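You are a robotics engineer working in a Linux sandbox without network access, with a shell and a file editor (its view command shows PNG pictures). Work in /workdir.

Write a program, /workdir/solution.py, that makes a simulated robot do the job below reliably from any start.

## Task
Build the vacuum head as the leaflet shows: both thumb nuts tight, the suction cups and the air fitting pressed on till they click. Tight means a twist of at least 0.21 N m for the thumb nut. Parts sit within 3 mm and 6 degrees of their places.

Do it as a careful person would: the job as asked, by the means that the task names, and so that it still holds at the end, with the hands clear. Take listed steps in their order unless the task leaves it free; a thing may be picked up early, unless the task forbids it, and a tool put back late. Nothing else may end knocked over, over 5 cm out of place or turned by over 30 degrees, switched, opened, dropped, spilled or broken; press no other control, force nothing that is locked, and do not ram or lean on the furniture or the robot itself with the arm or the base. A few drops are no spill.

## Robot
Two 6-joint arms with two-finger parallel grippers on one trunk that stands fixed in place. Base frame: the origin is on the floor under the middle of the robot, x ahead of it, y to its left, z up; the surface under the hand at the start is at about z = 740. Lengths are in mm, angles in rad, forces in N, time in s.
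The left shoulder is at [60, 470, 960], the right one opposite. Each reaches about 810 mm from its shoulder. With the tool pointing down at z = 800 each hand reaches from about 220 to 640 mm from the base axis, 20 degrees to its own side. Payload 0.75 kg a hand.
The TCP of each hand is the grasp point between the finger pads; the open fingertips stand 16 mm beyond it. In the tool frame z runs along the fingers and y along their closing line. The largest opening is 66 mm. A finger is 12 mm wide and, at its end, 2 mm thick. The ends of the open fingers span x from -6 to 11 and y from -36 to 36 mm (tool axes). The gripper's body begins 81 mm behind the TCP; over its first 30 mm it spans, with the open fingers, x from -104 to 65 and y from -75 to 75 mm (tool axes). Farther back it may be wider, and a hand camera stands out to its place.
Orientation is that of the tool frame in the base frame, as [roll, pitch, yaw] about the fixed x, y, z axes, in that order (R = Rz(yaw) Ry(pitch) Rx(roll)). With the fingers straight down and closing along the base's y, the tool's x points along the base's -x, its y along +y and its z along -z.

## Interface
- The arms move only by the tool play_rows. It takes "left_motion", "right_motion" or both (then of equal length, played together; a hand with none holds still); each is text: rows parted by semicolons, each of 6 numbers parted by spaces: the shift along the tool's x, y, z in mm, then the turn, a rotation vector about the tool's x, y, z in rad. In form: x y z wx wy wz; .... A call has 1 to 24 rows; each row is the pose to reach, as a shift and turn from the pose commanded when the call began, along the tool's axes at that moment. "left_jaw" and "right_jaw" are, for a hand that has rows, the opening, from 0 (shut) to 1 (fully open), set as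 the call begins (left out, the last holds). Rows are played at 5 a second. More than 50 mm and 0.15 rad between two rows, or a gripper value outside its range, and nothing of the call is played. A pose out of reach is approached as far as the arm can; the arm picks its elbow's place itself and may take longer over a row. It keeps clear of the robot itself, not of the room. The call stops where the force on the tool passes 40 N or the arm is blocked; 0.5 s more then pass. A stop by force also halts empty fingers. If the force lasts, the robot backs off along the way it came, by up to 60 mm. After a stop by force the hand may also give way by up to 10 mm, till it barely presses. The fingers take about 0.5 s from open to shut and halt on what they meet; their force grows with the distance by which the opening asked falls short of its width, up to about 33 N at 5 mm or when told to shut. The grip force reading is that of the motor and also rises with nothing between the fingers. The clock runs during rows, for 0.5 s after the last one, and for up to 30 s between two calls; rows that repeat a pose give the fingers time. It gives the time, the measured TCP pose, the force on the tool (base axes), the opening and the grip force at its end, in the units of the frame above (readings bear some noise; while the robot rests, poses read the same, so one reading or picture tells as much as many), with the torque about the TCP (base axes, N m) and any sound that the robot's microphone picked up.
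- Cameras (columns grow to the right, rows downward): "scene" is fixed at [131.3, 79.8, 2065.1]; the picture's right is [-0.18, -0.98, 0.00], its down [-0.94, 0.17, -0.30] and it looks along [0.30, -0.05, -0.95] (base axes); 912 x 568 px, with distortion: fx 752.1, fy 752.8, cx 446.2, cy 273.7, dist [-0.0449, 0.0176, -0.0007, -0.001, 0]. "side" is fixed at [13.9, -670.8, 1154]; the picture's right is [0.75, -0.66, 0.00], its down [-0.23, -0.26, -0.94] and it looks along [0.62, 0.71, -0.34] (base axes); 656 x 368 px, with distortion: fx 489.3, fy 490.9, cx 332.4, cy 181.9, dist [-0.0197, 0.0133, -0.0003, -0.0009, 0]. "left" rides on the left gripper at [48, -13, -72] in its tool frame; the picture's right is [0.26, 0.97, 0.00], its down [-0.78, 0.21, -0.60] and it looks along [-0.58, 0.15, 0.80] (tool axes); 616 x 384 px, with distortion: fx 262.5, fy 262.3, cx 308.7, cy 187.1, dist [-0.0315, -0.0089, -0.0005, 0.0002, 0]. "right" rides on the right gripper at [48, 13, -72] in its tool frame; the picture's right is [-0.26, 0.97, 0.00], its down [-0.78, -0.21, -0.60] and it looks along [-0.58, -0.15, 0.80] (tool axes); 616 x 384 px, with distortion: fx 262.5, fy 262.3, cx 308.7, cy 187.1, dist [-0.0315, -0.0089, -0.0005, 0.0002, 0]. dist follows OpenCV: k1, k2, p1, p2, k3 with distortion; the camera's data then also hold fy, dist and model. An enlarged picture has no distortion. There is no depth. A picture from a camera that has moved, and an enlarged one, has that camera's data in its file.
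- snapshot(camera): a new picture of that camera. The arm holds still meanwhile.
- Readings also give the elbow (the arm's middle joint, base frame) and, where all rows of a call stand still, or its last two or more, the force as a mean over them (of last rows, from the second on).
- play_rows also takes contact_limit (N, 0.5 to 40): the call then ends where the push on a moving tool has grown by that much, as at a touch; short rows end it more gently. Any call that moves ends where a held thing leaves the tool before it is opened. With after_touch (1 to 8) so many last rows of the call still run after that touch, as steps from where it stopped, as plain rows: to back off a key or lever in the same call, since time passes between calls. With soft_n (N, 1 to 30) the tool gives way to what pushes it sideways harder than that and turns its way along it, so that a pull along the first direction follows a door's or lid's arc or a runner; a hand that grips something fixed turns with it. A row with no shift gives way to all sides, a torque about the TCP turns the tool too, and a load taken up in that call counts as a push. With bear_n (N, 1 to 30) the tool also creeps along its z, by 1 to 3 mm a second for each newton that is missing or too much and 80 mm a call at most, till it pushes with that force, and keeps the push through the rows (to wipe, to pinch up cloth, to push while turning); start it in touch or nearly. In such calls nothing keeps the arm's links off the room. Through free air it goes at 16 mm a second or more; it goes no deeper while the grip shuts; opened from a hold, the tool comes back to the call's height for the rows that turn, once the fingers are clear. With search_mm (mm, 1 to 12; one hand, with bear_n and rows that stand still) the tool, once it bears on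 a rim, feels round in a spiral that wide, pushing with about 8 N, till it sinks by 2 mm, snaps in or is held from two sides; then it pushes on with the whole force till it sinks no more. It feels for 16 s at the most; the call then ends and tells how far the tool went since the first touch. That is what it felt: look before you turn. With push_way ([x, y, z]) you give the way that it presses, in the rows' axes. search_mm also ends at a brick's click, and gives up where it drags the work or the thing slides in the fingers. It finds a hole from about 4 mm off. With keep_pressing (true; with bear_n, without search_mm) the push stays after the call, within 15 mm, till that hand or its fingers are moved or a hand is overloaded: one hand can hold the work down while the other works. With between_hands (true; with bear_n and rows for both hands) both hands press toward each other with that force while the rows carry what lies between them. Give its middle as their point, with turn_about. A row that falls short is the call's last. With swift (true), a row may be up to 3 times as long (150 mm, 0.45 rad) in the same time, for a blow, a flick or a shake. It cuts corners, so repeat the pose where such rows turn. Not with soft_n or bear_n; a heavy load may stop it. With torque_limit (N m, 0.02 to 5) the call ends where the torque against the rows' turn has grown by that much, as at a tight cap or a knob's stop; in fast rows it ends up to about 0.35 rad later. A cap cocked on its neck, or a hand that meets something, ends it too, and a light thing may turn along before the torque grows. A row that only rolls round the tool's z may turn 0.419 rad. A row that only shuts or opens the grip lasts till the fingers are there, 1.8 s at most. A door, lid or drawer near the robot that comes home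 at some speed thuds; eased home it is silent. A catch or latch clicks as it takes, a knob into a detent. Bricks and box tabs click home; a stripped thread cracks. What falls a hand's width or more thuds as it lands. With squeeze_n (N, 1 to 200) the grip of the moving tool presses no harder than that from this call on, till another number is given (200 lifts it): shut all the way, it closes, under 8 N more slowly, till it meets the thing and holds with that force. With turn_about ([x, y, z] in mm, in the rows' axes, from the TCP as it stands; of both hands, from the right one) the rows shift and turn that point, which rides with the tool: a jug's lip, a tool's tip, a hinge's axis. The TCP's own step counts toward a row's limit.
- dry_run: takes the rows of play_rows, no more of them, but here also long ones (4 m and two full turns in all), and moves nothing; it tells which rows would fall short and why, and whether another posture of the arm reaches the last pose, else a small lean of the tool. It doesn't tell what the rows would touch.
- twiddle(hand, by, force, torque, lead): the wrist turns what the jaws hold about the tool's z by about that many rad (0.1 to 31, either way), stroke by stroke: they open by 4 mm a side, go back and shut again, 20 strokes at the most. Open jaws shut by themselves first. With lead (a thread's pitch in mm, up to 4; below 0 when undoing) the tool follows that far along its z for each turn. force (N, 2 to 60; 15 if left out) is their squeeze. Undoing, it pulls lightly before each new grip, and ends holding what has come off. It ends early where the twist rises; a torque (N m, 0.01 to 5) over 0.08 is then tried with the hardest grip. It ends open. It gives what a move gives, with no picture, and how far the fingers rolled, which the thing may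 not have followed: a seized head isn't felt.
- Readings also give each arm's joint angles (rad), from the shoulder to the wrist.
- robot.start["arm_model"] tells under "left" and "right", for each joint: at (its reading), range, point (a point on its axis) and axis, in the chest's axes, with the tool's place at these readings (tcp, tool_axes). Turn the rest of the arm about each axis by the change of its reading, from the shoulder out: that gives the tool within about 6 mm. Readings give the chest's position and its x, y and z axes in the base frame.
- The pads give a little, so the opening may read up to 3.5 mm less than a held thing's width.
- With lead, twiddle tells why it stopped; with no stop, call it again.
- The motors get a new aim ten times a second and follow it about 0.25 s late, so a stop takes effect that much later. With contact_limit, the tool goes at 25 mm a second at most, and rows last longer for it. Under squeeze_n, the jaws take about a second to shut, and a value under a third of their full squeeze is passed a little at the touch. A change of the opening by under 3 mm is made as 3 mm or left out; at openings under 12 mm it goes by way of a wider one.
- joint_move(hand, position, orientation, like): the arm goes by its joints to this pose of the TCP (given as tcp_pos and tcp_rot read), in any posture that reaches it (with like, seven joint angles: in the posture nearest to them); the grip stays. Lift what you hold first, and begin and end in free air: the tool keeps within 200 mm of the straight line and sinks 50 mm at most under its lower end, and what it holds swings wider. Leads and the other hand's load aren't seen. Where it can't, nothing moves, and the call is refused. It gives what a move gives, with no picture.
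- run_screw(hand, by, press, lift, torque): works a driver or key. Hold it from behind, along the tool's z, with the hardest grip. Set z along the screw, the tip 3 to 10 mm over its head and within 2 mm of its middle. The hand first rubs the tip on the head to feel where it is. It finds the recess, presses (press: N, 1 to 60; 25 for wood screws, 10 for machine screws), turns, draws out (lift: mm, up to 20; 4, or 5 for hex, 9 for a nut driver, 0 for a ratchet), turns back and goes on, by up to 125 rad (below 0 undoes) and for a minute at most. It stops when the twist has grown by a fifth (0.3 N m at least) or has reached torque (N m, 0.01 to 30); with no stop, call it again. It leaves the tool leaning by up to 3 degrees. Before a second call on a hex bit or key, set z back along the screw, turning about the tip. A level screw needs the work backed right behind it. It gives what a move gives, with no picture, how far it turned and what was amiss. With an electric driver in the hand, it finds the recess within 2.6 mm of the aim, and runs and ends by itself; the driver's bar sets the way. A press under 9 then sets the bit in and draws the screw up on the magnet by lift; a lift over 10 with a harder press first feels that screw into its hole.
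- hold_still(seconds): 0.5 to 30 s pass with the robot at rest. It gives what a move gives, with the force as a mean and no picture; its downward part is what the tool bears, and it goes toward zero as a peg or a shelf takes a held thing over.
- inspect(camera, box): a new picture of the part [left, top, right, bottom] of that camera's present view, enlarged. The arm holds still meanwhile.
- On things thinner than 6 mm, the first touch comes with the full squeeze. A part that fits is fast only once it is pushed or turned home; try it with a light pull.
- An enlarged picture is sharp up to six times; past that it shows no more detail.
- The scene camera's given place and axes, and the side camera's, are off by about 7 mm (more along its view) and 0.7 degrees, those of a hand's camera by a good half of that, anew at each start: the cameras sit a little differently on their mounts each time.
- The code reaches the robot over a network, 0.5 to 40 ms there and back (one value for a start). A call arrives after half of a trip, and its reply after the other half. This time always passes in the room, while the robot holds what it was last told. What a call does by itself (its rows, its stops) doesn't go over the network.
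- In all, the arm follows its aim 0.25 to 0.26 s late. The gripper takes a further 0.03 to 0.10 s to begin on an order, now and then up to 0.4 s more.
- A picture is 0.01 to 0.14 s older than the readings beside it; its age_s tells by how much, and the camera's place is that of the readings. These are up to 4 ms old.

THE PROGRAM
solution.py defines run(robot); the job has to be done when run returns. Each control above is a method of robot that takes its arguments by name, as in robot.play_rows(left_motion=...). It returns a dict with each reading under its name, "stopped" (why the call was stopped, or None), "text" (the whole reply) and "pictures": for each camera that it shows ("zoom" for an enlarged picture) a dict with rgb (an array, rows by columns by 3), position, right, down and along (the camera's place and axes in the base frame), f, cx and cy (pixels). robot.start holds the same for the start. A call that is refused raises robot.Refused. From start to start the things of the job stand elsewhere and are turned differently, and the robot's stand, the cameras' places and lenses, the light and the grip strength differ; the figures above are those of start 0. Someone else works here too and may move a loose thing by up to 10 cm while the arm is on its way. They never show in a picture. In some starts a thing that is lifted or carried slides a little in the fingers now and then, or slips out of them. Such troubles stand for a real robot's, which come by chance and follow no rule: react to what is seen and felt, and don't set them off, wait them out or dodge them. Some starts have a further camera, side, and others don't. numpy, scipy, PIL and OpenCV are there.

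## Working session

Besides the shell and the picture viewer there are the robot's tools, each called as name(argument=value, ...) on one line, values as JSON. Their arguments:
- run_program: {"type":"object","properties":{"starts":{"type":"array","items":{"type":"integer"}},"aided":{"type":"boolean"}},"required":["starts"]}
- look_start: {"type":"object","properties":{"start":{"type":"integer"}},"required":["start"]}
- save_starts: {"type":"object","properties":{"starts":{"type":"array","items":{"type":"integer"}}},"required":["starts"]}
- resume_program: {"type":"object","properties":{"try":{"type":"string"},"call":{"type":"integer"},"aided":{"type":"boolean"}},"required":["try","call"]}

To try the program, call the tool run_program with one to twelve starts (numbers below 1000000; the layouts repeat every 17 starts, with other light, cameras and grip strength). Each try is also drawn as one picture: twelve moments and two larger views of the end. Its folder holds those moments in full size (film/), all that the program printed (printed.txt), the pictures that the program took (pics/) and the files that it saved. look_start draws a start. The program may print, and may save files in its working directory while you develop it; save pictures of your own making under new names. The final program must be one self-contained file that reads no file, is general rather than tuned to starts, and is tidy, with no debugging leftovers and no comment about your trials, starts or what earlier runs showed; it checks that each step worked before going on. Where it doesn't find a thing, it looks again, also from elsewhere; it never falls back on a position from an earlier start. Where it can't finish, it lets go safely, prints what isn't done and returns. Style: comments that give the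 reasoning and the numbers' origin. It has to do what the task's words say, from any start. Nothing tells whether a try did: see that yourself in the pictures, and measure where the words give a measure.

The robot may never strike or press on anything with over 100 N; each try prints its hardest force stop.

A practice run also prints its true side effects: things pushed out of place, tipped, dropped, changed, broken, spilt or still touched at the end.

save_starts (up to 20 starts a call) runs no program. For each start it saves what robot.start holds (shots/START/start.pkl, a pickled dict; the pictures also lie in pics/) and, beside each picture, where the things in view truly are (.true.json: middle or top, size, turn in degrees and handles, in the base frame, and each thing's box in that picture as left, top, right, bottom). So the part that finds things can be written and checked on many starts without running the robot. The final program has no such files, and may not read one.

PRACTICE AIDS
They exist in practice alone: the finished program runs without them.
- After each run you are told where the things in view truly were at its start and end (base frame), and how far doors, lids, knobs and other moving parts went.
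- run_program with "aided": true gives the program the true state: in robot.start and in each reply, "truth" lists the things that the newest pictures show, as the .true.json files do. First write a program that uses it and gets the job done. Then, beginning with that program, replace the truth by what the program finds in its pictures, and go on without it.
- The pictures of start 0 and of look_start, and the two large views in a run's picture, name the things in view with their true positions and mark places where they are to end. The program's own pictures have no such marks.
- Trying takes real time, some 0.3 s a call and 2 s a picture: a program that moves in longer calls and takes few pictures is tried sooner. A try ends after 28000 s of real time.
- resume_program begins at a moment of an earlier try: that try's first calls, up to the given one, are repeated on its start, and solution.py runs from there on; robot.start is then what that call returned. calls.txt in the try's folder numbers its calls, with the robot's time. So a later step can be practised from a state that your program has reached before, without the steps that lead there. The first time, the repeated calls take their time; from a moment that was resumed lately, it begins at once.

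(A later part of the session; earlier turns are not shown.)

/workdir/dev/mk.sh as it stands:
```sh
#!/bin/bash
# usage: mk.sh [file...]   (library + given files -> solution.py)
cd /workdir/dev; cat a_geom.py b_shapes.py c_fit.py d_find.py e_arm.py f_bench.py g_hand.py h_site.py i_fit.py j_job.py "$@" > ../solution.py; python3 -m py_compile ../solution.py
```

```bash
cd /workdir; dev/mk.sh dbg.py; cat dev/sum.sh; nproc
```

```text
#!/bin/bash
# one-line-per-step summary of the last N runs
cd /workdir; for d in $(ls -d runs/* | grep "^runs/$1"); do echo "## $d"; python3 - $d <<'P'
import sys,re
out=[];cur=None
import os,glob
f=(glob.glob(sys.argv[1]+'/**/trace.txt',recursive=True)+[sys.argv[1]+'/printed.txt'])[0]
for l in open(f):
    if l.startswith('=='): out.append('\n '*(l.split()[1] in('nut',) and 'nut' not in ''.join(out[-40:]))+' |'+l.split()[1][:2]+' ')
    elif 'caught' in l: out.append('+' if 'True' in l else '-')
    elif 'searched' in l: out.append('s')
    elif 'seen:' in l: out.append('.')
    elif 'roll 4' in l or 'roll 5' in l: out.append('r' if 'True' in l else 'R')
    elif 'roll 0.0' in l: last=l.split('twist')[1].split()[0]; out.append('T'+last) if not out[-1].startswith('T') else out.__setitem__(-1,'T'+last)
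    elif 'press ' in l and l.strip().startswith('press'): n=l.split()[1]; out.append('p'+n)
    elif 'heard' in l: out.append('('+l.split('heard:')[1].strip()+')')
    elif 'dragged' in l: out.append('D')
    elif 'pushing' in l: out.append('PUSH')
    elif l.startswith('   gap'): out.append('g'+l.split()[2])
    elif l.startswith('   find'): out.append('F' if 'True' in l else 'F!')
    elif 'raked' in l: out.append('RAKE')
    elif 'put down' in l: out.append('PUT')
    elif 'STOP' in l and 'force on' in l: out.append('STOP')
    elif 'Trying again' in l or 'Not finished' in l or 'Error' in l: out.append('\n   ['+l.strip()+'] ')
t=''.join(out); t=re.sub(r'(p\d+\.)+(?=\(snap)','',t); print(t)
P
done
2
```

run_program(starts=[102,103,104,105,106,107,108,109,110], aided=true)

```text
start 102: the program ran to its end; ended at 1194 s after 1027 calls; force stops 0; side effects: none; picture: runs/030_start102/film.png
truly, at the start (base frame, mm): flange plate middle [465.0, 10.0, 769.0], turned -55.0 degrees; guide block middle [480.0, 269.0, 752.0], turned -81.0 degrees; keeper plate middle [614.0, 247.0, 745.0], turned -125.0 degrees; brass plunger middle [623.0, -196.0, 773.0], turned -98.0 degrees; brass plunger middle [618.0, -238.0, 773.0], turned -98.0 degrees; brass plunger middle [612.0, -279.0, 773.0], turned -98.0 degrees; suction cup middle [515.0, -176.0, 751.0], turned -82.0 degrees; suction cup middle [480.0, -262.0, 751.0], turned -75.0 degrees; suction cup middle [522.0, -337.0, 751.0], turned -108.0 degrees; thumb nut middle [443.0, -156.0, 748.0], turned -111.0 degrees; thumb nut middle [393.0, -236.0, 748.0], turned -66.0 degrees; air fitting middle [606.0, -321.0, 766.0], turned -98.0 degrees; plunger holder middle [615.0, -259.0, 750.0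], turned -98.0 degrees
truly, at the end (base frame, mm): flange plate middle [362.0, -19.0, 769.0], turned -47.0 degrees; guide block middle [362.0, -18.0, 764.0], turned -47.0 degrees; keeper plate middle [362.0, -18.0, 781.0], turned 133.0 degrees; brass plunger middle [384.0, -42.0, 781.0], turned -85.0 degrees; brass plunger middle [362.0, -19.0, 781.0], turned -113.0 degrees; brass plunger middle [340.0, 4.0, 781.0], turned -125.0 degrees; suction cup middle [384.0, -42.0, 814.0], turned 17.0 degrees; suction cup middle [362.0, -19.0, 814.0], turned 31.0 degrees; suction cup middle [340.0, 4.0, 814.0], turned -68.0 degrees; thumb nut middle [308.0, 38.0, 794.0], turned -128.0 degrees; thumb nut middle [415.0, -76.0, 794.0], turned -130.0 degrees; air fitting middle [332.0, -47.0, 772.0], turned -55.0 degrees
Trying again: the nut is not where it was

start 103: the program ran to its end; ended at 1088 s after 967 calls; force stops 0; side effects: none; picture: runs/030_start103/film.png
truly, at the start (base frame, mm): flange plate middle [552.0, 6.0, 769.0], turned -107.0 degrees; guide block middle [403.0, 205.0, 752.0], turned -102.0 degrees; keeper plate middle [592.0, 239.0, 745.0], turned -65.0 degrees; brass plunger middle [623.0, -195.0, 773.0], turned -90.0 degrees; brass plunger middle [623.0, -237.0, 773.0], turned -90.0 degrees; brass plunger middle [623.0, -279.0, 773.0], turned -90.0 degrees; suction cup middle [463.0, -151.0, 751.0], turned -93.0 degrees; suction cup middle [432.0, -249.0, 751.0], turned -58.0 degrees; suction cup middle [449.0, -310.0, 751.0], turned -120.0 degrees; thumb nut middle [338.0, -117.0, 748.0], turned -109.0 degrees; thumb nut middle [316.0, -215.0, 748.0], turned -96.0 degrees; air fitting middle [623.0, -321.0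, 766.0], turned -90.0 degrees; plunger holder middle [623.0, -258.0, 750.0], turned -90.0 degrees
truly, at the end (base frame, mm): flange plate middle [343.0, -26.0, 769.0], turned -6.0 degrees; guide block middle [343.0, -26.0, 764.0], turned 174.0 degrees; keeper plate middle [344.0, -26.0, 781.0], turned -6.0 degrees; brass plunger middle [375.0, -29.0, 781.0], turned -31.0 degrees; brass plunger middle [344.0, -26.0, 781.0], turned -74.0 degrees; brass plunger middle [312.0, -22.0, 781.0], turned -83.0 degrees; suction cup middle [375.0, -29.0, 814.0], turned -134.0 degrees; suction cup middle [344.0, -26.0, 814.0], turned -92.0 degrees; suction cup middle [312.0, -22.0, 814.0], turned -86.0 degrees; thumb nut middle [421.0, -34.0, 794.0], turned -135.0 degrees; thumb nut middle [266.0, -18.0, 794.0], turned -116.0 degrees; air fitting middle [339.0, -67.0, 772.0], turned -31.0 degrees

start 104: the program ran to its end; ended at 1222 s after 1053 calls; force stops 0; side effects: none; picture: runs/030_start104/film.png
truly, at the start (base frame, mm): flange plate middle [529.0, 30.0, 769.0], turned -56.0 degrees; guide block middle [389.0, 291.0, 752.0], turned -98.0 degrees; keeper plate middle [566.0, 254.0, 745.0], turned -60.0 degrees; brass plunger middle [575.0, -245.0, 773.0], turned -75.0 degrees; brass plunger middle [586.0, -285.0, 773.0], turned -75.0 degrees; brass plunger middle [597.0, -326.0, 773.0], turned -75.0 degrees; suction cup middle [444.0, -201.0, 751.0], turned -73.0 degrees; suction cup middle [624.0, -124.0, 751.0], turned -83.0 degrees; suction cup middle [557.0, -167.0, 751.0], turned -119.0 degrees; thumb nut middle [347.0, -105.0, 748.0], turned -101.0 degrees; thumb nut middle [441.0, -152.0, 748.0], turned -106.0 degrees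; air fitting middle [608.0, -366.0, 766.0], turned -75.0 degrees; plunger holder middle [592.0, -306.0, 750.0], turned -75.0 degrees
truly, at the end (base frame, mm): flange plate middle [332.0, -14.0, 769.0], turned -40.0 degrees; guide block middle [332.0, -14.0, 764.0], turned 140.0 degrees; keeper plate middle [332.0, -15.0, 781.0], turned -40.0 degrees; brass plunger middle [357.0, -35.0, 781.0], turned -43.0 degrees; brass plunger middle [332.0, -14.0, 781.0], turned -98.0 degrees; brass plunger middle [308.0, 6.0, 781.0], turned -95.0 degrees; suction cup middle [357.0, -35.0, 814.0], turned 30.0 degrees; suction cup middle [308.0, 6.0, 814.0], turned -72.0 degrees; suction cup middle [332.0, -14.0, 814.0], turned -15.0 degrees; thumb nut middle [392.0, -64.0, 794.0], turned -146.0 degrees; thumb nut middle [272.0, 36.0, 794.0], turned -126.0 degrees; air fitting middle [306.0, -46.0, 772.0], turned -24.0 degrees
Trying again: the block is not where it was

start 105: the program ran to its end; ended at 1168 s after 962 calls; force stops 0; side effects: none; picture: runs/030_start105/film.png
truly, at the start (base frame, mm): flange plate middle [527.0, 24.0, 769.0], turned -85.0 degrees; guide block middle [433.0, 260.0, 752.0], turned -53.0 degrees; keeper plate middle [601.0, 280.0, 745.0], turned -92.0 degrees; brass plunger middle [574.0, -234.0, 773.0], turned -91.0 degrees; brass plunger middle [573.0, -276.0, 773.0], turned -91.0 degrees; brass plunger middle [573.0, -318.0, 773.0], turned -91.0 degrees; suction cup middle [486.0, -144.0, 751.0], turned -119.0 degrees; suction cup middle [425.0, -279.0, 751.0], turned -53.0 degrees; suction cup middle [474.0, -228.0, 751.0], turned -73.0 degrees; thumb nut middle [359.0, -89.0, 748.0], turned -53.0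 degrees; thumb nut middle [368.0, -192.0, 748.0], turned -105.0 degrees; air fitting middle [572.0, -360.0, 766.0], turned -91.0 degrees; plunger holder middle [573.0, -297.0, 750.0], turned -91.0 degrees
truly, at the end (base frame, mm): flange plate middle [337.0, -19.0, 769.0], turned -39.0 degrees; guide block middle [337.0, -19.0, 764.0], turned -39.0 degrees; keeper plate middle [337.0, -19.0, 781.0], turned 141.0 degrees; brass plunger middle [362.0, -39.0, 781.0], turned -45.0 degrees; brass plunger middle [337.0, -19.0, 781.0], turned -99.0 degrees; brass plunger middle [312.0, 2.0, 781.0], turned -110.0 degrees; suction cup middle [337.0, -19.0, 814.0], turned -35.0 degrees; suction cup middle [312.0, 2.0, 814.0], turned -21.0 degrees; suction cup middle [362.0, -39.0, 814.0], turned 32.0 degrees; thumb nut middle [397.0, -69.0, 794.0], turned -93.0 degrees; thumb nut middle [276.0, 30.0, 794.0], turned -137.0 degrees; air fitting middle [311.0, -51.0, 772.0], turned -43.0 degrees
Trying again: the cup is not where it was

start 106: the program ran to its end; ended at 1263 s after 1136 calls; force stops 0; side effects: none; picture: runs/030_start106/film.png
truly, at the start (base frame, mm): flange plate middle [532.0, 2.0, 769.0], turned -85.0 degrees; guide block middle [405.0, 240.0, 752.0], turned -94.0 degrees; keeper plate middle [589.0, 261.0, 745.0], turned -78.0 degrees; brass plunger middle [617.0, -142.0, 773.0], turned -107.0 degrees; brass plunger middle [605.0, -182.0, 773.0], turned -107.0 degrees; brass plunger middle [592.0, -222.0, 773.0], turned -107.0 degrees; suction cup middle [413.0, -95.0, 751.0], turned -70.0 degrees; suction cup middle [402.0, -142.0, 751.0], turned -112.0 degrees; suction cup middle [482.0, -354.0, 751.0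], turned -116.0 degrees; thumb nut middle [343.0, -74.0, 748.0], turned -71.0 degrees; thumb nut middle [408.0, -274.0, 748.0], turned -117.0 degrees; air fitting middle [580.0, -262.0, 766.0], turned -107.0 degrees; plunger holder middle [598.0, -202.0, 750.0], turned -107.0 degrees
truly, at the end (base frame, mm): flange plate middle [345.0, -17.0, 769.0], turned -28.0 degrees; guide block middle [345.0, -17.0, 764.0], turned 152.0 degrees; keeper plate middle [345.0, -17.0, 781.0], turned -28.0 degrees; brass plunger middle [373.0, -32.0, 781.0], turned -97.0 degrees; brass plunger middle [345.0, -17.0, 781.0], turned -154.0 degrees; brass plunger middle [317.0, -1.0, 781.0], turned -122.0 degrees; suction cup middle [373.0, -32.0, 814.0], turned 17.0 degrees; suction cup middle [345.0, -17.0, 814.0], turned -7.0 degrees; suction cup middle [317.0, -1.0, 814.0], turned -72.0 degrees; thumb nut middle [413.0, -54.0, 794.0], turned -112.0 degrees; thumb nut middle [276.0, 20.0, 794.0], turned -32.0 degrees; air fitting middle [325.0, -53.0, 772.0], turned -69.0 degrees

start 107: the program ran to its end; ended at 1210 s after 1055 calls; force stops 0; side effects: none; picture: runs/030_start107/film.png
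truly, at the start (base frame, mm): flange plate middle [538.0, -1.0, 769.0], turned -71.0 degrees; guide block middle [378.0, 250.0, 752.0], turned -46.0 degrees; keeper plate middle [546.0, 237.0, 745.0], turned -120.0 degrees; brass plunger middle [585.0, -204.0, 773.0], turned -84.0 degrees; brass plunger middle [590.0, -246.0, 773.0], turned -84.0 degrees; brass plunger middle [594.0, -288.0, 773.0], turned -84.0 degrees; suction cup middle [457.0, -211.0, 751.0], turned -86.0 degrees; suction cup middle [592.0, -144.0, 751.0], turned -86.0 degrees; suction cup middle [503.0, -183.0, 751.0], turned -87.0 degrees; thumb nut middle [331.0, -57.0, 748.0], turned -97.0 degrees; thumb nut middle [401.0, -179.0, 748.0], turned -101.0 degrees; air fitting middle [599.0, -329.0, 766.0], turned -84.0 degrees; plunger holder middle [592.0, -267.0, 750.0], turned -84.0 degrees
truly, at the end (base frame, mm): flange plate middle [360.0, -35.0, 769.0], turned -35.0 degrees; guide block middle [360.0, -35.0, 764.0], turned -35.0 degrees; keeper plate middle [360.0, -35.0, 781.0], turned 144.0 degrees; brass plunger middle [386.0, -54.0, 781.0], turned -47.0 degrees; brass plunger middle [360.0, -36.0, 781.0], turned -91.0 degrees; brass plunger middle [334.0, -16.0, 781.0], turned -99.0 degrees; suction cup middle [360.0, -36.0, 814.0], turned 26.0 degrees; suction cup middle [334.0, -16.0, 814.0], turned -77.0 degrees; suction cup middle [386.0, -54.0, 814.0], turned -156.0 degrees; thumb nut middle [424.0, -80.0, 794.0], turned -143.0 degrees; thumb nut middle [297.0, 11.0, 794.0], turned -137.0 degrees; air fitting middle [336.0, -68.0, 772.0], turned -43.0 degrees
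Trying again: the nut is not where it was

start 108: the program ran to its end; ended at 1159 s after 1002 calls; force stops 0; side effects: none; picture: runs/030_start108/film.png
truly, at the start (base frame, mm): flange plate middle [535.0, -4.0, 769.0], turned -92.0 degrees; guide block middle [464.0, 208.0, 752.0], turned -54.0 degrees; keeper plate middle [627.0, 276.0, 745.0], turned -88.0 degrees; brass plunger middle [576.0, -158.0, 773.0], turned -86.0 degrees; brass plunger middle [579.0, -200.0, 773.0], turned -86.0 degrees; brass plunger middle [582.0, -241.0, 773.0], turned -86.0 degrees; suction cup middle [432.0, -217.0, 751.0], turned -98.0 degrees; suction cup middle [467.0, -281.0, 751.0], turned -60.0 degrees; suction cup middle [586.0, -344.0, 751.0], turned -77.0 degrees; thumb nut middle [366.0, -94.0, 748.0], turned -74.0 degrees; thumb nut middle [349.0, -181.0, 748.0], turned -63.0 degrees; air fitting middle [585.0, -283.0, 766.0], turned -86.0 degrees; plunger holder middle [581.0, -220.0, 750.0], turned -86.0 degrees
truly, at the end (base frame, mm): flange plate middle [345.0, -41.0, 769.0], turned -61.0 degrees; guide block middle [345.0, -40.0, 764.0], turned -61.0 degrees; keeper plate middle [345.0, -41.0, 781.0], turned -61.0 degrees; brass plunger middle [361.0, -69.0, 781.0], turned -34.0 degrees; brass plunger middle [345.0, -40.0, 781.0], turned 12.0 degrees; brass plunger middle [330.0, -12.0, 781.0], turned -126.0 degrees; suction cup middle [361.0, -69.0, 814.0], turned -15.0 degrees; suction cup middle [345.0, -40.0, 814.0], turned 33.0 degrees; suction cup middle [330.0, -12.0, 814.0], turned -33.0 degrees; thumb nut middle [383.0, -109.0, 794.0], turned -116.0 degrees; thumb nut middle [307.0, 27.0, 794.0], turned 0.0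 degrees; air fitting middle [309.0, -61.0, 772.0], turned -45.0 degrees

start 109: the program ran to its end; ended at 1354 s after 1101 calls; force stops 0; side effects: none; picture: runs/030_start109/film.png
truly, at the start (base frame, mm): flange plate middle [484.0, 28.0, 769.0], turned -65.0 degrees; guide block middle [474.0, 267.0, 752.0], turned -74.0 degrees; keeper plate middle [558.0, 310.0, 745.0], turned -88.0 degrees; brass plunger middle [577.0, -203.0, 773.0], turned -79.0 degrees; brass plunger middle [586.0, -244.0, 773.0], turned -79.0 degrees; brass plunger middle [594.0, -285.0, 773.0], turned -79.0 degrees; suction cup middle [423.0, -200.0, 751.0], turned -109.0 degrees; suction cup middle [467.0, -205.0, 751.0], turned -114.0 degrees; suction cup middle [448.0, -334.0, 751.0], turned -118.0 degrees; thumb nut middle [449.0, -151.0, 748.0], turned -78.0 degrees; thumb nut middle [551.0, -135.0, 748.0], turned -111.0 degrees; air fitting middle [602.0, -326.0, 766.0], turned -79.0 degrees; plunger holder middle [590.0, -265.0, 750.0], turned -79.0 degrees; leaflet middle [752.0, 102.0, 873.0], turned -95.0 degrees
truly, at the end (base frame, mm): flange plate middle [347.0, -35.0, 769.0], turned -40.0 degrees; guide block middle [348.0, -34.0, 764.0], turned -40.0 degrees; keeper plate middle [348.0, -35.0, 781.0], turned -40.0 degrees; brass plunger middle [372.0, -55.0, 781.0], turned -42.0 degrees; brass plunger middle [347.0, -35.0, 781.0], turned -97.0 degrees; brass plunger middle [323.0, -14.0, 781.0], turned -108.0 degrees; suction cup middle [423.0, -200.0, 751.0], turned -109.0 degrees; suction cup middle [443.0, -279.0, 750.0], turned -161.0 degrees; suction cup middle [448.0, -334.0, 751.0], turned -118.0 degrees; thumb nut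 middle [407.0, -85.0, 794.0], turned -121.0 degrees; thumb nut middle [287.0, 15.0, 794.0], turned -124.0 degrees; air fitting middle [599.0, -328.0, 766.0], turned -78.0 degrees
Trying again: the cup is not where it was
Trying again: the cup can't be found
Trying again: the cup can't be found
Trying again: the cup can't be found
Trying again: the cup can't be found
Trying again: the cup can't be found
Trying again: the cup can't be found
Not finished, as the cup can't be found. Not done: cup, cup, cup, fitting.

start 110: the program ran to its end; ended at 1100 s after 941 calls; force stops 0; side effects: none; picture: runs/030_start110/film.png
truly, at the start (base frame, mm): flange plate middle [524.0, 21.0, 769.0], turned -79.0 degrees; guide block middle [436.0, 267.0, 752.0], turned -107.0 degrees; keeper plate middle [573.0, 271.0, 745.0], turned -115.0 degrees; brass plunger middle [627.0, -198.0, 773.0], turned -86.0 degrees; brass plunger middle [630.0, -240.0, 773.0], turned -86.0 degrees; brass plunger middle [633.0, -282.0, 773.0], turned -86.0 degrees; suction cup middle [506.0, -157.0, 751.0], turned -122.0 degrees; suction cup middle [465.0, -246.0, 751.0], turned -83.0 degrees; suction cup middle [507.0, -240.0, 751.0], turned -69.0 degrees; thumb nut middle [562.0, -170.0, 748.0], turned -124.0 degrees; thumb nut middle [338.0, -207.0, 748.0], turned -124.0 degrees; air fitting middle [636.0, -324.0, 766.0], turned -86.0 degrees; plunger holder middle [632.0, -261.0, 750.0], turned -86.0 degrees
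truly, at the end (base frame, mm): flange plate middle [356.0, -23.0, 769.0], turned -42.0 degrees; guide block middle [356.0, -22.0, 764.0], turned 138.0 degrees; keeper plate middle [356.0, -23.0, 781.0], turned 138.0 degrees; brass plunger middle [380.0, -44.0, 781.0], turned -47.0 degrees; brass plunger middle [356.0, -23.0, 781.0], turned -101.0 degrees; brass plunger middle [333.0, -1.0, 781.0], turned -113.0 degrees; suction cup middle [356.0, -23.0, 814.0], turned -24.0 degrees; suction cup middle [380.0, -44.0, 814.0], turned 7.0 degrees; suction cup middle [333.0, -1.0, 814.0], turned -40.0 degrees; thumb nut middle [298.0, 29.0, 794.0], turned -134.0 degrees; thumb nut middle [414.0, -75.0, 794.0], turned -160.0 degrees; air fitting middle [329.0, -53.0, 772.0], turned -43.0 degrees
```

```bash
cd /workdir; dev/sum.sh 030; ls runs/030_start109 | head -20; f=$(find runs/030_start109 -name trace.txt); grep -n "==" $f; 
```

```text
## runs/030_start102
 |bl DF.+....g0.5 |pl .+...g0.2 |pl .+...g-0.4 |pl .+...g0.3 |ke .+..g0.5
  |nu -s.+g7.1rrrrrrrrRT0.41g-0.3
  |nu 
   [Trying again: the nut is not where it was]  |nu F.+g7.8rrrrrrrrRT0.43g0.3 |cu .-s.+(snap)p12.g0.2 |cu .+(snap)p17.g0.4 |cu .+(snap)p17.g0.3 |fi .-s.+(snap)p26.g0.1
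## runs/030_start103
 |bl DF-.+.....g0.1 |pl .+...g0.8 |pl .+...g0.4 |pl .+...g0.6 |ke .+.g1.0
  |nu .+g7.5rrrrrrrRT0.47g0.1
  |nu .+g7.3rrrrrrrRT0.44g0.2 |cu .+(snap)p12.g1.0 |cu .+(snap)p17.g0.5 |cu .+(snap)p12.g0.3 |fi .+(snap)p26.g-0.1
## runs/030_start104
 |bl DF
   [Trying again: the block is not where it was]  |bl F.+.................g0.5 |pl .+...g0.6 |pl .+...g0.0 |pl .+...g0.6 |ke .+..g0.5
  |nu .+g7.2rrrrrrrrRT0.44g0.1
  |nu .+g7.8rrrrrrrrRT0.44g0.1 |cu .+(snap)p17.g0.3 |cu .+(snap)p17.g-0.0 |cu .+(snap)p12.g0.2 |fi .+(snap)p22.g-0.0
## runs/030_start105
 |bl DFDF.+.....g0.6 |pl -s.+.g-0.1 |pl .+...g0.3 |pl .+...g0.4 |ke .+..g0.7
  |nu .+g7.2rrrrrrrrRT0.37g-0.0
  |nu .+g7.8rrrrrrrrRT0.38g0.2 |cu .+(snap)p17.g0.6 |cu .+(snap)p12.g0.2 |cu 
   [Trying again: the cup is not where it was]  |cu F.+(snap)p12.g0.2 |fi .+(snap)p30.g-0.0
## runs/030_start106
 |bl PUTDF.+.............g0.6 |pl .+...g0.7 |pl .+...g0.5 |pl .+...g-0.3 |ke -.+..g0.4
  |nu .+g8.1rrrrrrrrrRT0.38g0.1
  |nu -s.+g7.4rrrrrrrrRT0.18RT0.38g0.0 |cu .+(snap)p17.g0.4 |cu .+(snap)p17.g-0.0 |cu .+(snap)p12.g0.1 |fi .+(snap)p30.g0.1
## runs/030_start107
 |bl PUTDF-.+......g0.6 |pl .+...g-0.0 |pl .+...g1.0 |pl .+...g0.7 |ke .+...g0.3
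  |nu .+g8.3rrrrrrrrRT0.42g0.7
  |nu 
   [Trying again: the nut is not where it was]  |nu F.+g7.7rrrrrrrrRT0.41g0.6 |cu .+(snap)p17.g0.1 |cu .+(snap)p12.g-0.2 |cu .+(snap)p17.g-0.0 |fi .+(snap)p30.g0.4
## runs/030_start108
 |bl DFPUTDF.+....g2.0 |pl .+...g0.6 |pl .+...g-0.4 |pl .+...g0.9 |ke .+..g0.6
  |nu .+g7.1rrrrrrrrrRT0.42g-0.2
  |nu .+g7.5rrrrrrrrRT0.39g0.1 |cu .+(snap)p12.g0.5 |cu .+(snap)p17.g0.4 |cu .-s.+(snap)p12.g0.3 |fi .+(snap)p26.g0.1
## runs/030_start109
 |bl DF.+......g0.4 |pl .+...g-0.0 |pl .+....g0.1 |pl .+...g0.3 |ke .-.-.+..g0.9
  |nu .+g7.5rrrrrrrRT0.37g0.2
  |nu .+g7.3rrrrrrrRT0.37RT0.10RT0.17RT0.38g0.1 |cu 
   [Trying again: the cup is not where it was]  |cu F!
   [Trying again: the cup can't be found]  |cu F!
   [Trying again: the cup can't be found]  |cu F!
   [Trying again: the cup can't be found]  |cu F!
   [Trying again: the cup can't be found]  |cu F!
   [Trying again: the cup can't be found]  |cu F!
   [Trying again: the cup can't be found]  |cu F!
   [Not finished, as the cup can't be found. Not done: cup, cup, cup, fitting.] 
## runs/030_start110
 |bl DF.+....g0.7 |pl .+...g0.9 |pl .+...g0.7 |pl .+...g0.7 |ke .+..g1.0
  |nu .+g7.2rrrrrrrrRT0.39g-0.1
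  |nu .+g7.5rrrrrrrrRT0.43g0.0 |cu .+(snap)p17.g0.4 |cu .+(snap)p12.g0.1 |cu .+(snap)p12.g0.3 |fi .+(snap)p33.g-0.2
L001.jpg
L001.pkl
L002.jpg
L002.pkl
L003.jpg
L003.pkl
L004.jpg
L004.pkl
L005.jpg
L005.pkl
L006.jpg
L006.pkl
L007.jpg
L007.pkl
L008.jpg
L008.pkl
L009.jpg
L009.pkl
L010.jpg
L010.pkl
20:== block [ 0.  0. 12.] t=86
62:== plunger [32.  0. 12.] t=242
87:== plunger [ 0.  0. 12.] t=304
114:== plunger [-32.   0.  12.] t=384
139:== keeper [ 0.  0. 36.] t=446
174:== nut [-78.   0.  46.] t=551
250:== nut [78.  0. 46.] t=749
392:== cup [-32.   0.  62.] t=1036
396:== cup [-32.   0.  62.] t=1047
410:== cup [-32.   0.  62.] t=1095
424:== cup [-32.   0.  62.] t=1137
438:== cup [-32.   0.  62.] t=1180
452:== cup [-32.   0.  62.] t=1222
466:== cup [-32.   0.  62.] t=1264
480:== cup [-32.   0.  62.] t=1307
```

View /workdir/runs/030_start109/film.png

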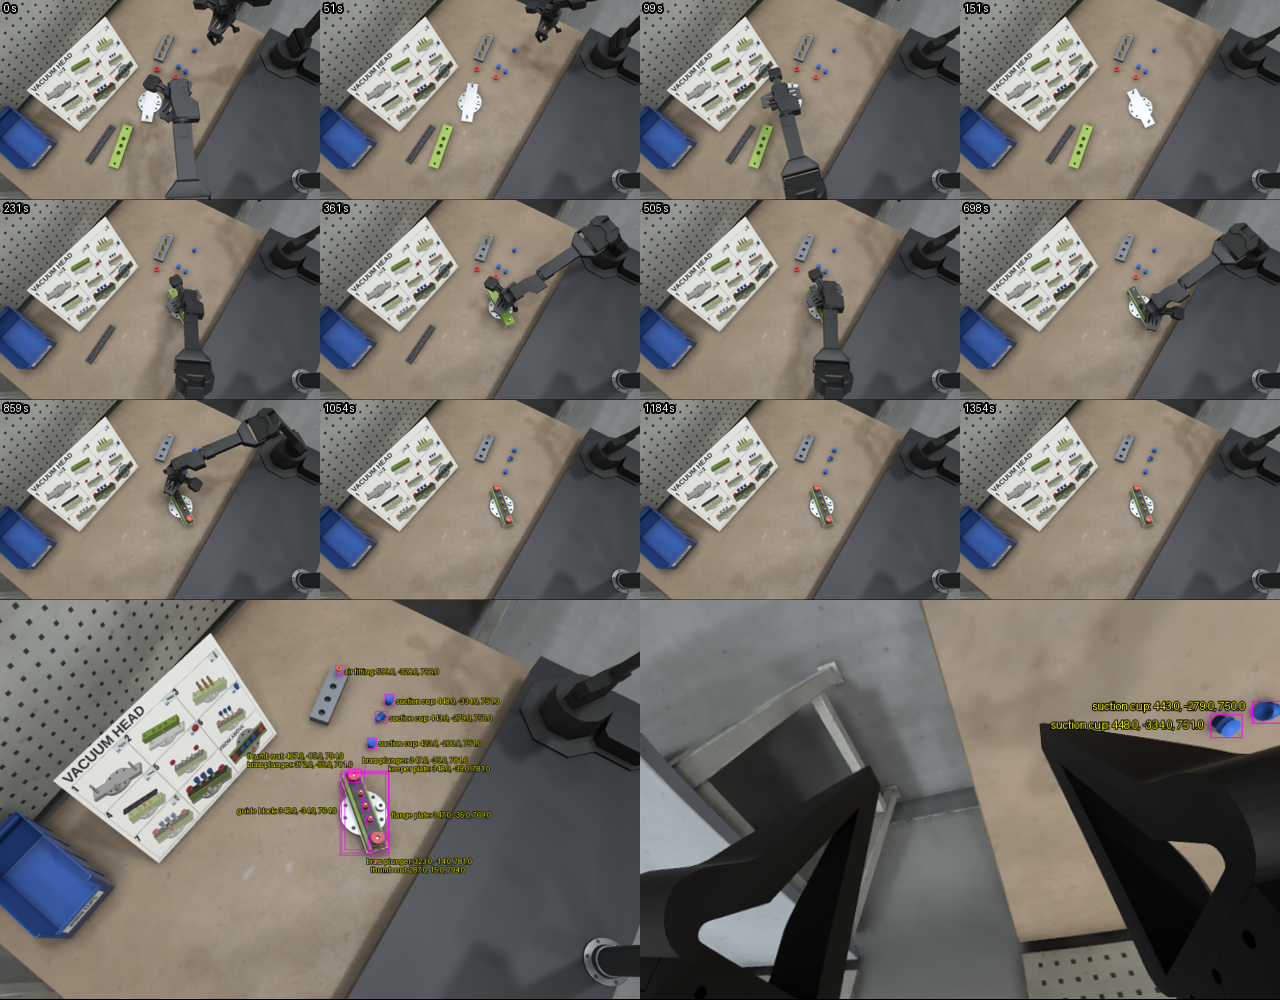

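```bash
cd /workdir; f=runs/030_start109/trace.txt; sed -n 248,412p $f | cut -c1-210
```

```text
   choose nut 0.99 [-78.1   -0.23  46.21]
   gap nut 0.2
== nut [78.  0. 46.] t=749
  L112 r t=754 0.2s  corr [-1.6 -1.9 -0.1] [-0.4  0.3 -0.5] fl1.0/332 bl1.0/103 ke1.0/48 ho0.9/134 nu1.0/117 cu1.0/64 cu1.0/21 
  L113 r t=755 0.1s  corr [ 0.2 -0.3  0.1] [0.2 0.1 0. ] fl0.9/64 ho1.0/58 nu1.0/176 cu1.0/138 cu0.9/38 
   gripped nut by right w 27.1 lean 1
  L114 r t=759 0.1s  corr [-0.1 -0.2 -0.4] [0.1 0.  0.1] fl0.9/34 ho0.9/31 nu1.0/204 cu1.0/168 cu1.0/58 
   heading 0
  L115 r t=765 0.2s  corr [ 1.  0. -0.] [ 0.4 -0.4 -0. ] fl1.0/978 bl1.0/251 ke1.0/360 ho0.9/69 nu1.0/198 cu1.0/24 pl1.0/54 pl1.0/55 pl1.0/50 held [ 3.17 -0.12 18.59] [0.53 0.04]
  L116 r t=767 0.3s  corr [0.1 0.  0.3] [-0.  0. -0.] fl0.9/1130 bl1.0/376 ke1.0/453 nu1.0/361 pl1.0/126 held [ 3.18 -0.04 18.33] [0.39 0.27]
  L117 r t=769 0.3s  corr [ 0.1 -0.   0.2] [-0.  0. -0.] fl0.9/1043 bl1.0/360 ke1.0/407 nu1.0/357 pl1.0/133 held [ 3.2  -0.04 18.31] [0.33 0.3 ]
   hover: t 772 lift 12.2 (rim 10) err [ 0.2 -0.3 -0.2] tilt 0.5 F [-3.7 -4.2 -0.1] w 27.1
  L118 r t=774 0.3s  corr [-0.  -0.  -0.3] [-0.1 -0.   0. ] fl0.9/1029 bl1.0/348 ke1.0/395 nu1.0/356 pl0.9/147 held [ 3.12 -0.07 18.33] [1.12 0.52]
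   seen: t 774 lift 7.8 (rim 10) err [ 0.1  0.2 -0.1] tilt 0.4 F [-3.8 -4.2  1.1] w 27.1
   caught True: t 774 lift 7.8 (rim 10) err [ 0.1  0.2 -0.1] tilt 0.4 F [-3.8 -4.2  1.1] w 27.1
   attached nut at [78.    0.   53.77] support 0.96/356; flange [350.64 -23.54] -31.6
  L119 r t=784 0.1s  corr [-0.7 -1.   0.1] [-0.1 -0.2 -0.1] fl1.0/339 bl1.0/32 ke1.0/102 ho1.0/97 nu1.0/96 pl0.9/35 pl1.0/35 
  L120 r t=784 0.1s  corr [-0.  -0.  -0.2] [-0.  0.  0.] fl1.0/617 bl1.0/41 ke1.0/196 nu0.9/183 pl1.0/83 pl1.0/51 
   choose nut 0.93 [78.07 -0.02 53.32]
   gap nut 7.3
  L121 r t=788 0.6s  corr [0.1 1.4 0.1] [0.4 0.4 0.2] fl1.0/1092 bl1.0/266 ke1.0/362 ho1.0/76 nu0.9/12 nu1.0/136 cu1.0/32 pl1.0/53 pl1.0/52 pl1.0/47 
  L122 r t=790 0.2s  corr [ 0.1 -0.   0.2] [-0.   0.1 -0. ] fl0.9/1295 bl1.0/360 ke1.0/427 nu0.7/232 pl1.0/118 
  L123 r t=792 0.2s  corr [-0.  0. -0.] [-0.1  0.  -0. ] fl0.8/1211 bl1.0/346 ke1.0/396 nu0.8/266 pl0.9/67 
   centre 2.0 nut [77.98 -0.2  53.52] yaw -5 err [ 0.7  1.   1.3  0.4 -0.1] flange [350.77 -23.48] -31.7
  L124 r t=795 0.6s  corr [-1.1 -0.9 -0. ] [-0.2 -0.2  0.1] fl0.8/1073 bl0.8/198 ke1.0/222 nu0.9/365 
   centre 0.9 nut [77.66  0.02 53.97] yaw -13 err [-0.8 -0.5  1.7 -0.5  1.1] flange [353.31 -22.8 ] -31.6
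   roll 4.80 True q6 2.390 lag 0.017 twist 0.09 w 25.4 F [-1.3  0.1  0.7]
  L125 r t=807 0.3s  corr [1.1 0.  0.2] [-0.1  0.3  0.1] fl0.9/1287 bl1.0/320 ke1.0/362 nu1.0/328 pl0.4/59 
   centre 2.0 nut [77.87  0.42 52.93] yaw 74 err [-0.2  0.8  1.   0.5  0.1] flange [352.5  -22.81] -32.3
  L126 r t=812 0.6s  corr [-0.9  0.9  0.1] [ 0.1 -0.1 -0. ] fl0.8/896 bl0.8/109 ke0.9/152 nu1.0/386 
   centre 0.9 nut [78.09  0.3  53.06] yaw 74 err [-0.4 -0.9 -1.3  0.   0.6] flange [353.46 -23.49] -32.2
   roll 4.79 True q6 2.389 lag 0.015 twist 0.08 w 26.7 F [-2.1 -2.5 -0.6]
  L127 r t=823 0.3s  corr [ 1.  -0.8 -0.4] [0.  0.3 0. ] fl0.9/1149 bl1.0/321 ke1.0/187 nu1.0/389 pl0.3/53 
   centre 2.0 nut [77.96  0.44 51.63] yaw 160 err [-0.6  0.8  1.1  0.4 -0.1] flange [352.69 -22.89] -32.3
  L128 r t=826 0.2s  corr [-0.9  0.6  0. ] [ 0.1 -0.1 -0. ] fl0.9/941 bl0.9/165 ke1.0/104 nu1.0/386 
   centre 0.9 nut [78.2   0.27 51.83] yaw 160 err [-0.3 -0.8  1.   0.1  0.4] flange [353.38 -23.32] -32.3
   roll 4.79 True q6 2.398 lag 0.013 twist 0.08 w 26.4 F [-1.4 -0.5 -1. ]
  L129 r t=836 0.2s  corr [ 1.1 -0.3  0.1] [0.1 0.1 0. ] fl0.9/1497 bl1.0/315 ke1.0/387 nu1.0/374 pl0.9/148 
   centre 2.0 nut [78.07  0.41 50.81] yaw -112 err [-0.5  0.9  0.1  0.4 -0.2] flange [352.53 -23.08] -32.6
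  L130 r t=840 0.6s  corr [-1.2  0.8  0.3] [ 0.  -0.3 -0. ] fl0.8/908 bl0.9/137 ke0.9/134 nu1.0/371 
   centre 0.9 nut [78.17  0.22 50.92] yaw -112 err [ 0.8  1.8  1.8  0.6 -0.4] flange [353.43 -23.93] -32.6
   roll 4.79 True q6 2.396 lag 0.016 twist 0.05 w 27.1 F [ 1.4 -0.5  3.6]
  L131 r t=851 0.2s  corr [ 0.7 -0.7 -0. ] [-0.1  0.1  0.1] fl0.9/1454 bl1.0/324 ke1.0/383 nu0.9/355 pl1.0/147 
   centre 2.0 nut [78.    0.38 49.94] yaw -26 err [ 0.8 -0.3  1.2  0.6 -0.2] flange [352.89 -23.43] -32.8
  L132 r t=855 0.6s  corr [-1.   0.8 -0.1] [-0.1 -0.2 -0. ] fl0.8/952 bl0.8/126 ke0.9/191 nu0.9/374 
   centre 0.9 nut [78.13  0.26 50.17] yaw -26 err [ 0.1 -0.3 -0.8  0.4 -0.1] flange [353.94 -24.05] -32.8
   roll 4.80 True q6 2.396 lag 0.018 twist 0.11 w 26.4 F [ 1.4  0.4 -2.7]
  L133 r t=866 0.4s  corr [ 1.6 -0.5 -0.5] [0.  0.3 0. ] fl0.9/1305 bl1.0/330 ke1.0/365 nu0.9/335 pl0.3/55 
   centre 2.0 nut [78.    0.42 48.87] yaw 59 err [ 0.1 -1.1 -0.6  0.5 -0.6] flange [352.71 -23.68] -33.2
  L134 r t=869 0.5s  corr [-1.2  0.8  0.2] [-0.  -0.1 -0. ] fl0.9/1003 bl0.8/124 ke1.0/231 nu1.0/352 
   centre 0.9 nut [78.11  0.29 48.89] yaw 58 err [-1.2 -1.2 -0.5  0.5 -0.3] flange [353.57 -24.56] -33.2
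   roll 4.79 True q6 2.384 lag 0.016 twist 0.05 w 25.7 F [1.5 0.3 1.4]
  L135 r t=880 0.4s  corr [ 1.1 -1.2 -0.3] [-0.   0.3 -0. ] fl0.9/1351 bl1.0/330 ke1.0/359 nu1.0/376 pl0.3/50 
   centre 2.0 nut [78.01  0.38 47.61] yaw 144 err [ 0.6 -1.   0.2  0.8 -0.9] flange [352.73 -23.66] -33.0
  L136 r t=883 0.6s  corr [-1.1  1.2  0.4] [ 0.2 -0.3 -0. ] fl0.9/969 bl0.9/139 ke0.9/186 nu1.0/349 
   centre 0.9 nut [78.17  0.26 47.91] yaw 143 err [-0.2 -0.4  0.2  0.7 -0.6] flange [353.85 -24.51] -33.1
   roll 4.80 True q6 2.393 lag 0.013 twist 0.09 w 25.1 F [-1.6 -1.4 -0.6]
  L137 r t=895 0.2s  corr [ 0.8 -1.1 -0.1] [-0.1  0.1  0. ] fl0.9/1451 bl1.0/317 ke1.0/384 nu1.0/334 pl0.9/145 
   centre 2.0 nut [78.02  0.37 46.98] yaw -134 err [-0.1 -0.7  0.5  0.5 -0.7] flange [353.28 -23.68] -32.9
  L138 r t=898 0.5s  corr [-1.1  1.1  0. ] [-0.1 -0.3 -0. ] fl0.8/989 bl0.6/117 ke0.9/200 nu1.0/390 
   centre 0.9 nut [77.77  0.29 47.05] yaw -134 err [-0.4 -0.4  1.   0.5 -0.5] flange [354.45 -24.49] -32.9
  STOP stopped in row 22 (right hand): the torque grew by the amount asked; the commanded pose is now the measured one
   roll 4.80 False q6 2.164 lag 0.000 twist -0.27 w 25.1 F [-2.  -1.  -0.5]
  L139 r t=910 0.3s  corr [ 1.6 -0.5 -0.3] [-0.1  0.4  0.1] fl0.9/1078 bl1.0/300 ke1.0/212 nu1.0/362 pl0.3/53 
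   centre 2.0 nut [77.98  0.06 45.57] yaw -34 err [-0.3 -0.1 -0.7 -0.   0.3] flange [353.23 -24.12] -33.5
  L140 r t=914 0.6s  corr [0.1 1.8 0.6] [ 0.  -0.3 -0.1] fl0.9/1205 bl0.9/318 ke1.0/370 nu1.0/331 
   centre 0.9 nut [78.04  0.05 46.07] yaw -34 err [-0.3 -3.3 -1.   0.   0.5] flange [353.17 -26.  ] -33.5
   roll 0.04 True q6 -0.361 lag 0.019 twist 0.20 w 26.1 F [-0.8 -1.9  1. ]
   roll 0.04 True q6 -0.325 lag 0.018 twist 0.04 w 25.7 F [-1.2 -2.5  2.7]
   roll 0.04 True q6 -0.288 lag 0.016 twist 0.05 w 25.4 F [-2.1 -2.7  1.4]
   roll 0.04 True q6 -0.260 lag 0.023 twist 0.12 w 25.1 F [ 0.1 -1.9  4.5]
   roll 0.04 True q6 -0.225 lag 0.023 twist 0.30 w 25.1 F [-2.1 -3.1  2.6]
   roll 0.04 True q6 -0.192 lag 0.025 twist 0.24 w 25.1 F [-0.3 -2.3  1.8]
   roll 0.04 True q6 -0.155 lag 0.023 twist 0.33 w 25.1 F [-0.5 -3.2  1.1]
   roll 0.04 True q6 -0.124 lag 0.027 twist 0.31 w 25.1 F [-1.2 -2.2  1.4]
   roll 0.04 True q6 -0.089 lag 0.027 twist 0.37 w 24.8 F [-0.9 -3.9  0.6]
  L141 r t=932 0.3s  corr [-0.  -0.1 -0.3] [0. 0. 0.] fl0.9/1195 bl1.0/209 ke1.0/419 nu0.9/352 pl0.9/80 
   centre 2.0 nut [77.98 -0.12 45.98] yaw -41 err [ 0.5 -0.4  0.6  1.  -0.1] flange [352.78 -25.43] -33.7
  L142 r t=934 0.5s  corr [-1.2 -0.8 -0.1] [0.3 0.  0.1] fl0.9/990 bl0.9/193 ke1.0/109 nu1.0/350 
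   centre 0.9 nut [78.04  0.11 46.13] yaw -41 err [-0.  -0.8  0.7 -0.1  0.5] flange [354.11 -24.81] -33.6
  STOP stopped in row 2 (right hand): the torque grew by the amount asked; the commanded pose is now the measured one
   roll 4.79 False q6 -2.350 lag 0.000 twist -0.36 w 25.1 F [ 0.4 -1.  -0.2]
  L143 r t=940 0.2s  corr [-0. -0.  0.] [-0.1 -0.1  0. ] fl0.8/928 bl0.6/115 ke0.9/156 nu1.0/380 
   centre 2.0 nut [77.8   0.15 46.21] yaw -47 err [-1.  -0.3  0.7 -0.   0.5] flange [354.63 -24.6 ] -34.2
   roll 1.97 True q6 -0.413 lag 0.031 twist 0.03 w 39.9 F [ 1.2  2.2 -1.1]
  L144 r t=942 0.6s  corr [1.3 1.  0.2] [-0.4 -0.2 -0.1] fl0.9/1157 bl1.0/299 ke1.0/335 nu1.0/359 
   centre 0.9 nut [77.91 -0.03 46.15] yaw -47 err [-0.5 -2.9  0.7  0.5  0.4] flange [353.2  -25.37] -34.2
   roll 0.04 True q6 -0.408 lag 0.040 twist 0.37 w 27.1 F [ 0.5 -1.   0.5]
   roll 0.04 True q6 -0.369 lag 0.036 twist 0.32 w 27.1 F [-0.1 -2.4  0.2]
   roll 0.04 True q6 -0.330 lag 0.032 twist 0.20 w 27.1 F [ 1.5 -1.   3.4]
   roll 0.04 True q6 -0.301 lag 0.038 twist 0.35 w 27.1 F [ 1.8 -1.1  1.2]
   roll 0.04 True q6 -0.260 lag 0.032 twist 0.26 w 26.7 F [-1.5 -2.1  0.7]
   roll 0.04 True q6 -0.234 lag 0.041 twist 0.32 w 26.7 F [ 1.2 -1.   0.5]
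   roll 0.04 True q6 -0.197 lag 0.039 twist 0.21 w 26.7 F [ 1.9 -0.5 -0.5]
   roll 0.04 True q6 -0.156 lag 0.033 twist 0.19 w 26.4 F [-0.7 -2.4  0.1]
   roll 0.04 True q6 -0.120 lag 0.032 twist 0.08 w 26.1 F [-0.1 -1.2  0.2]
   roll 0.04 True q6 -0.080 lag 0.027 twist 0.11 w 25.7 F [0.7 0.3 3.7]
   roll 0.04 True q6 -0.045 lag 0.027 twist 0.10 w 25.4 F [-0.2 -3.1  0.4]
   roll 0.04 True q6 -0.011 lag 0.028 twist 0.10 w 25.1 F [-2.2 -3.6  0.8]
  L145 r t=961 0.3s  corr [ 0.1 -0.1 -0.1] [0.  0.1 0. ] fl0.9/1232 bl0.9/210 ke1.0/438 nu0.9/354 pl0.9/89 
   centre 2.0 nut [77.93 -0.16 46.07] yaw -78 err [-0.2 -2.   0.6  1.   0.2] flange [352.31 -24.74] -34.5
  L146 r t=963 0.6s  corr [-1.4 -0.7  0.1] [0.2 0.  0.1] fl0.8/990 bl0.9/170 ke0.9/170 nu1.0/363 
   centre 0.9 nut [78.12  0.15 46.34] yaw -78 err [ 0.4 -0.4  1.4  0.3  0.3] flange [353.8  -24.19] -34.5
  STOP stopped in row 3 (right hand): the torque grew by the amount asked; the commanded pose is now the measured one
   roll 4.80 False q6 -2.293 lag 0.000 twist -0.37 w 25.4 F [-0.4 -0.9 -0.5]
  L147 r t=970 0.2s  corr [-0.   0.  -0.3] [-0.  -0.1  0. ] fl0.8/857 bl0.6/128 ke1.0/107 nu1.0/367 
   centre 2.0 nut [77.69  0.18 46.29] yaw -79 err [-0.4 -0.6  1.5  0.6  0.4] flange [354.27 -24.9 ] -35.3
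   roll 1.92 True q6 -0.421 lag 0.035 twist 0.05 w 39.9 F [-1.1 -1.7 -0.8]
  L148 r t=974 0.7s  corr [ 1.5  0.9 -0.1] [-0.2  0.1 -0.1] fl0.9/1167 bl1.0/283 ke1.0/328 nu1.0/368 
   centre 0.9 nut [77.91 -0.03 46.2 ] yaw -79 err [-1.4 -3.7 -0.7  0.7  0.2] flange [352.63 -25.62] -35.3
   roll 0.04 True q6 -0.405 lag 0.043 twist 0.37 w 26.7 F [ 3.3  1.5 -0.9]
   roll 0.04 True q6 -0.374 lag 0.047 twist 0.36 w 26.7 F [2.6 0.3 0.2]
   roll 0.04 True q6 -0.338 lag 0.046 twist 0.36 w 26.7 F [ 0.8 -0.1  0. ]
   roll 0.04 True q6 -0.298 lag 0.041 twist 0.33 w 27.1 F [1.7 1.4 1.4]
   roll 0.04 True q6 -0.267 lag 0.046 twist 0.30 w 27.1 F [1.8 1.1 0.5]
   roll 0.04 True q6 -0.229 lag 0.042 twist 0.33 w 27.1 F [3.5 1.1 0.9]
   roll 0.04 True q6 -0.191 lag 0.039 twist 0.30 w 26.7 F [3.8 3.3 0.4]
   roll 0.04 True q6 -0.157 lag 0.040 twist 0.25 w 26.7 F [ 2.2  0.8 -0.2]
   roll 0.04 True q6 -0.119 lag 0.037 twist 0.21 w 26.7 F [2.5 0.9 0.9]
   roll 0.04 True q6 -0.089 lag 0.042 twist 0.23 w 26.7 F [2.4 0.3 0.2]
   roll 0.04 True q6 -0.049 lag 0.037 twist 0.15 w 26.4 F [5.  1.9 0.4]
   roll 0.04 True q6 -0.017 lag 0.040 twist 0.18 w 26.1 F [ 1.4 -0.7 -0.7]
   roll 0.04 True q6 0.018 lag 0.040 twist 0.16 w 26.1 F [ 2.1  1.2 -0.4]
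   roll 0.04 True q6 0.059 lag 0.034 twist 0.07 w 25.4 F [2.9 0.8 0. ]
   roll 0.04 True q6 0.089 lag 0.039 twist 0.17 w 25.1 F [ 1.4 -0.5 -0.6]
  L149 r t=997 0.7s  corr [0.3 0.1 0.6] [ 0.3 -0.1  0.1] fl0.9/1443 bl1.0/330 ke1.0/461 nu1.0/357 pl0.9/147 
   centre 2.0 nut [78.02 -0.14 46.2 ] yaw -111 err [ 1.  -0.3  0.4  2.2 -1.1] flange [350.03 -26.1 ] -37.5
  L150 r t=1003 0.7s  corr [-1.5 -0.6 -0.2] [0.1 0.3 0.1] fl0.9/900 bl0.5/118 ke1.0/119 nu1.0/362 
   centre 0.9 nut [78.16  0.15 46.1 ] yaw -111 err [ 0.1 -1.  -1.  -0.2 -0.1] flange [351.65 -25.63] -37.5
  STOP stopped in row 3 (right hand): the torque grew by the amount asked; the commanded pose is now the measured one
   roll 4.79 False q6 -2.192 lag 0.000 twist -0.36 w 25.1 F [-0.2 -0.4  0.5]
  L151 r t=1013 0.2s  corr [ 0.1 -0.  -0.1] [-0.1 -0.   0. ] fl0.8/789 bl0.9/136 ke1.0/96 nu0.9/311 
   centre 2.0 nut [78.29  0.2  46.41] yaw -115 err [ 0.7 -0.6  1.   0.5 -0.1] flange [351.35 -25.49] -38.3
   roll 1.81 True q6 -0.411 lag 0.025 twist 0.04 w 39.9 F [-1.3 -1.2  0.1]
  L152 r t=1016 0.7s  corr [1.1 0.8 0.2] [-0.2 -0.1 -0.1] fl0.9/1195 bl1.0/281 ke1.0/296 nu1.0/380 
   centre 0.9 nut [78.12 -0.1  46.36] yaw -111 err [-0.9 -2.8  0.7  0.1 -0. ] flange [350.05 -26.12] -38.3
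   roll 0.04 True q6 -0.400 lag 0.034 twist 0.23 w 26.4 F [ 3.3  1.5 -0.6]
   roll 0.04 True q6 -0.370 lag 0.038 twist 0.38 w 26.4 F [ 1.9 -0.1  0.2]
   roll 0.04 True q6 -0.332 lag 0.036 twist 0.40 w 26.7 F [ 1.  -1.   0.3]
   roll 0.04 True q6 -0.296 lag 0.035 twist 0.38 w 26.7 F [2.6 1.  0.3]
  L153 r t=1036 0.2s  corr [-2.3 -2.6  0. ] [ 0.1 -0.3 -0.5] fl1.0/414 bl1.0/32 ke1.0/129 ho1.0/111 nu1.0/13 nu1.0/93 cu1.0/49 pl1.0/39 pl1.0/43 pl1.0/36 
  L154 r t=1036 0.2s  corr [-0.  -0.  -0.2] [0. 0. 0.] fl1.0/657 bl1.0/42 ke1.0/209 nu1.0/193 pl0.9/80 pl1.0/82 
   choose nut 0.99 [78.07 -0.21 46.07]
   gap nut 0.1
== cup [-32.   0.  62.] t=1036
  L155 r t=1040 0.4s  corr [-0.9 -0.1  0.3] [0.3 0.6 0.2] fl0.9/149 bl0.8/43 ke0.9/48 ho1.0/115 nu1.0/17 cu1.0/73 cu1.0/40 cu1.0/92 
  L156 r t=1042 0.5s  corr [-0.   0.1 -0. ] [ 0.  -0.1  0. ] fl0.5/20 ho1.0/94 cu0.1/7 cu1.0/61 
Trying again: the cup is not where it was
== cup [-32.   0.  62.] t=1047
   sightings cup ['0.73 [ 440. -276.]', '0.18 [ 454. -348.]', '0.16 [ 432. -262.]']
  L157 r t=1061 0.4s  corr [-1.9  0.1  1. ] [-0.2 -0.1 -0.1] fl0.9/208 bl0.9/64 ke0.9/47 ho1.0/205 nu1.0/32 cu0.5/46 cu1.0/90 cu1.0/97 fi0.8/16 
   confirm cup False [  0.   0. 740.] 180
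  L158 l t=1074 0.5s  corr [-0.9  2.1  0.1] [ 0.2 -0.1 -0.4] fl1.0/475 bl1.0/155 ke1.0/100 nu1.0/48 pl1.0/21 pl0.9/17 pl0.9/19 
   sightings cup ['0.14 [736. 430.]', '0.10 [200. 418.]', '0.10 [308. 554.]']
  L159 l t=1079 0.0s FAIL corr [0. 0. 0.] [0. 0. 0.]  
   sightings cup ['0.18 [736. 430.]', '0.09 [752. 426.]', '0.09 [776. 426.]']
  L160 r t=1090 0.7s  corr [ 0.2 -0.  -1.6] [0.3 0.7 0.4] fl0.9/567 bl1.0/151 ke1.0/185 ho0.8/142 nu0.9/61 cu1.0/35 pl1.0/14 pl0.9/15 pl0.9/15 
   sightings cup ['0.12 [ 406. -194.]', '0.11 [ 200. -422.]', '0.10 [ 310. -556.]']
  L161 r t=1095 0.1s  corr [ 2.1  1.1 -3.1] [ 0.4 -0.   0.7] fl0.9/91 bl0.9/29 ke0.9/12 ho1.0/98 cu0.9/44 cu1.0/34 fi0.9/24 
   sightings cup ['0.13 [ 430. -328.]']
   find cup False [  0.   0. 740.] 180
Trying again: the cup can't be found
== cup [-32.   0.  62.] t=1095
   sightings cup ['0.72 [ 440. -276.]', '0.18 [ 454. -348.]', '0.16 [ 432. -262.]']
  L162 r t=1105 0.4s  corr [-1.3 -1.3  3.4] [ 0.1 -0.   0. ] fl1.0/244 bl0.9/69 ke0.9/53 ho1.0/213 nu1.0/51 cu0.4/39 cu1.0/89 cu1.0/95 fi0.9/19 
```

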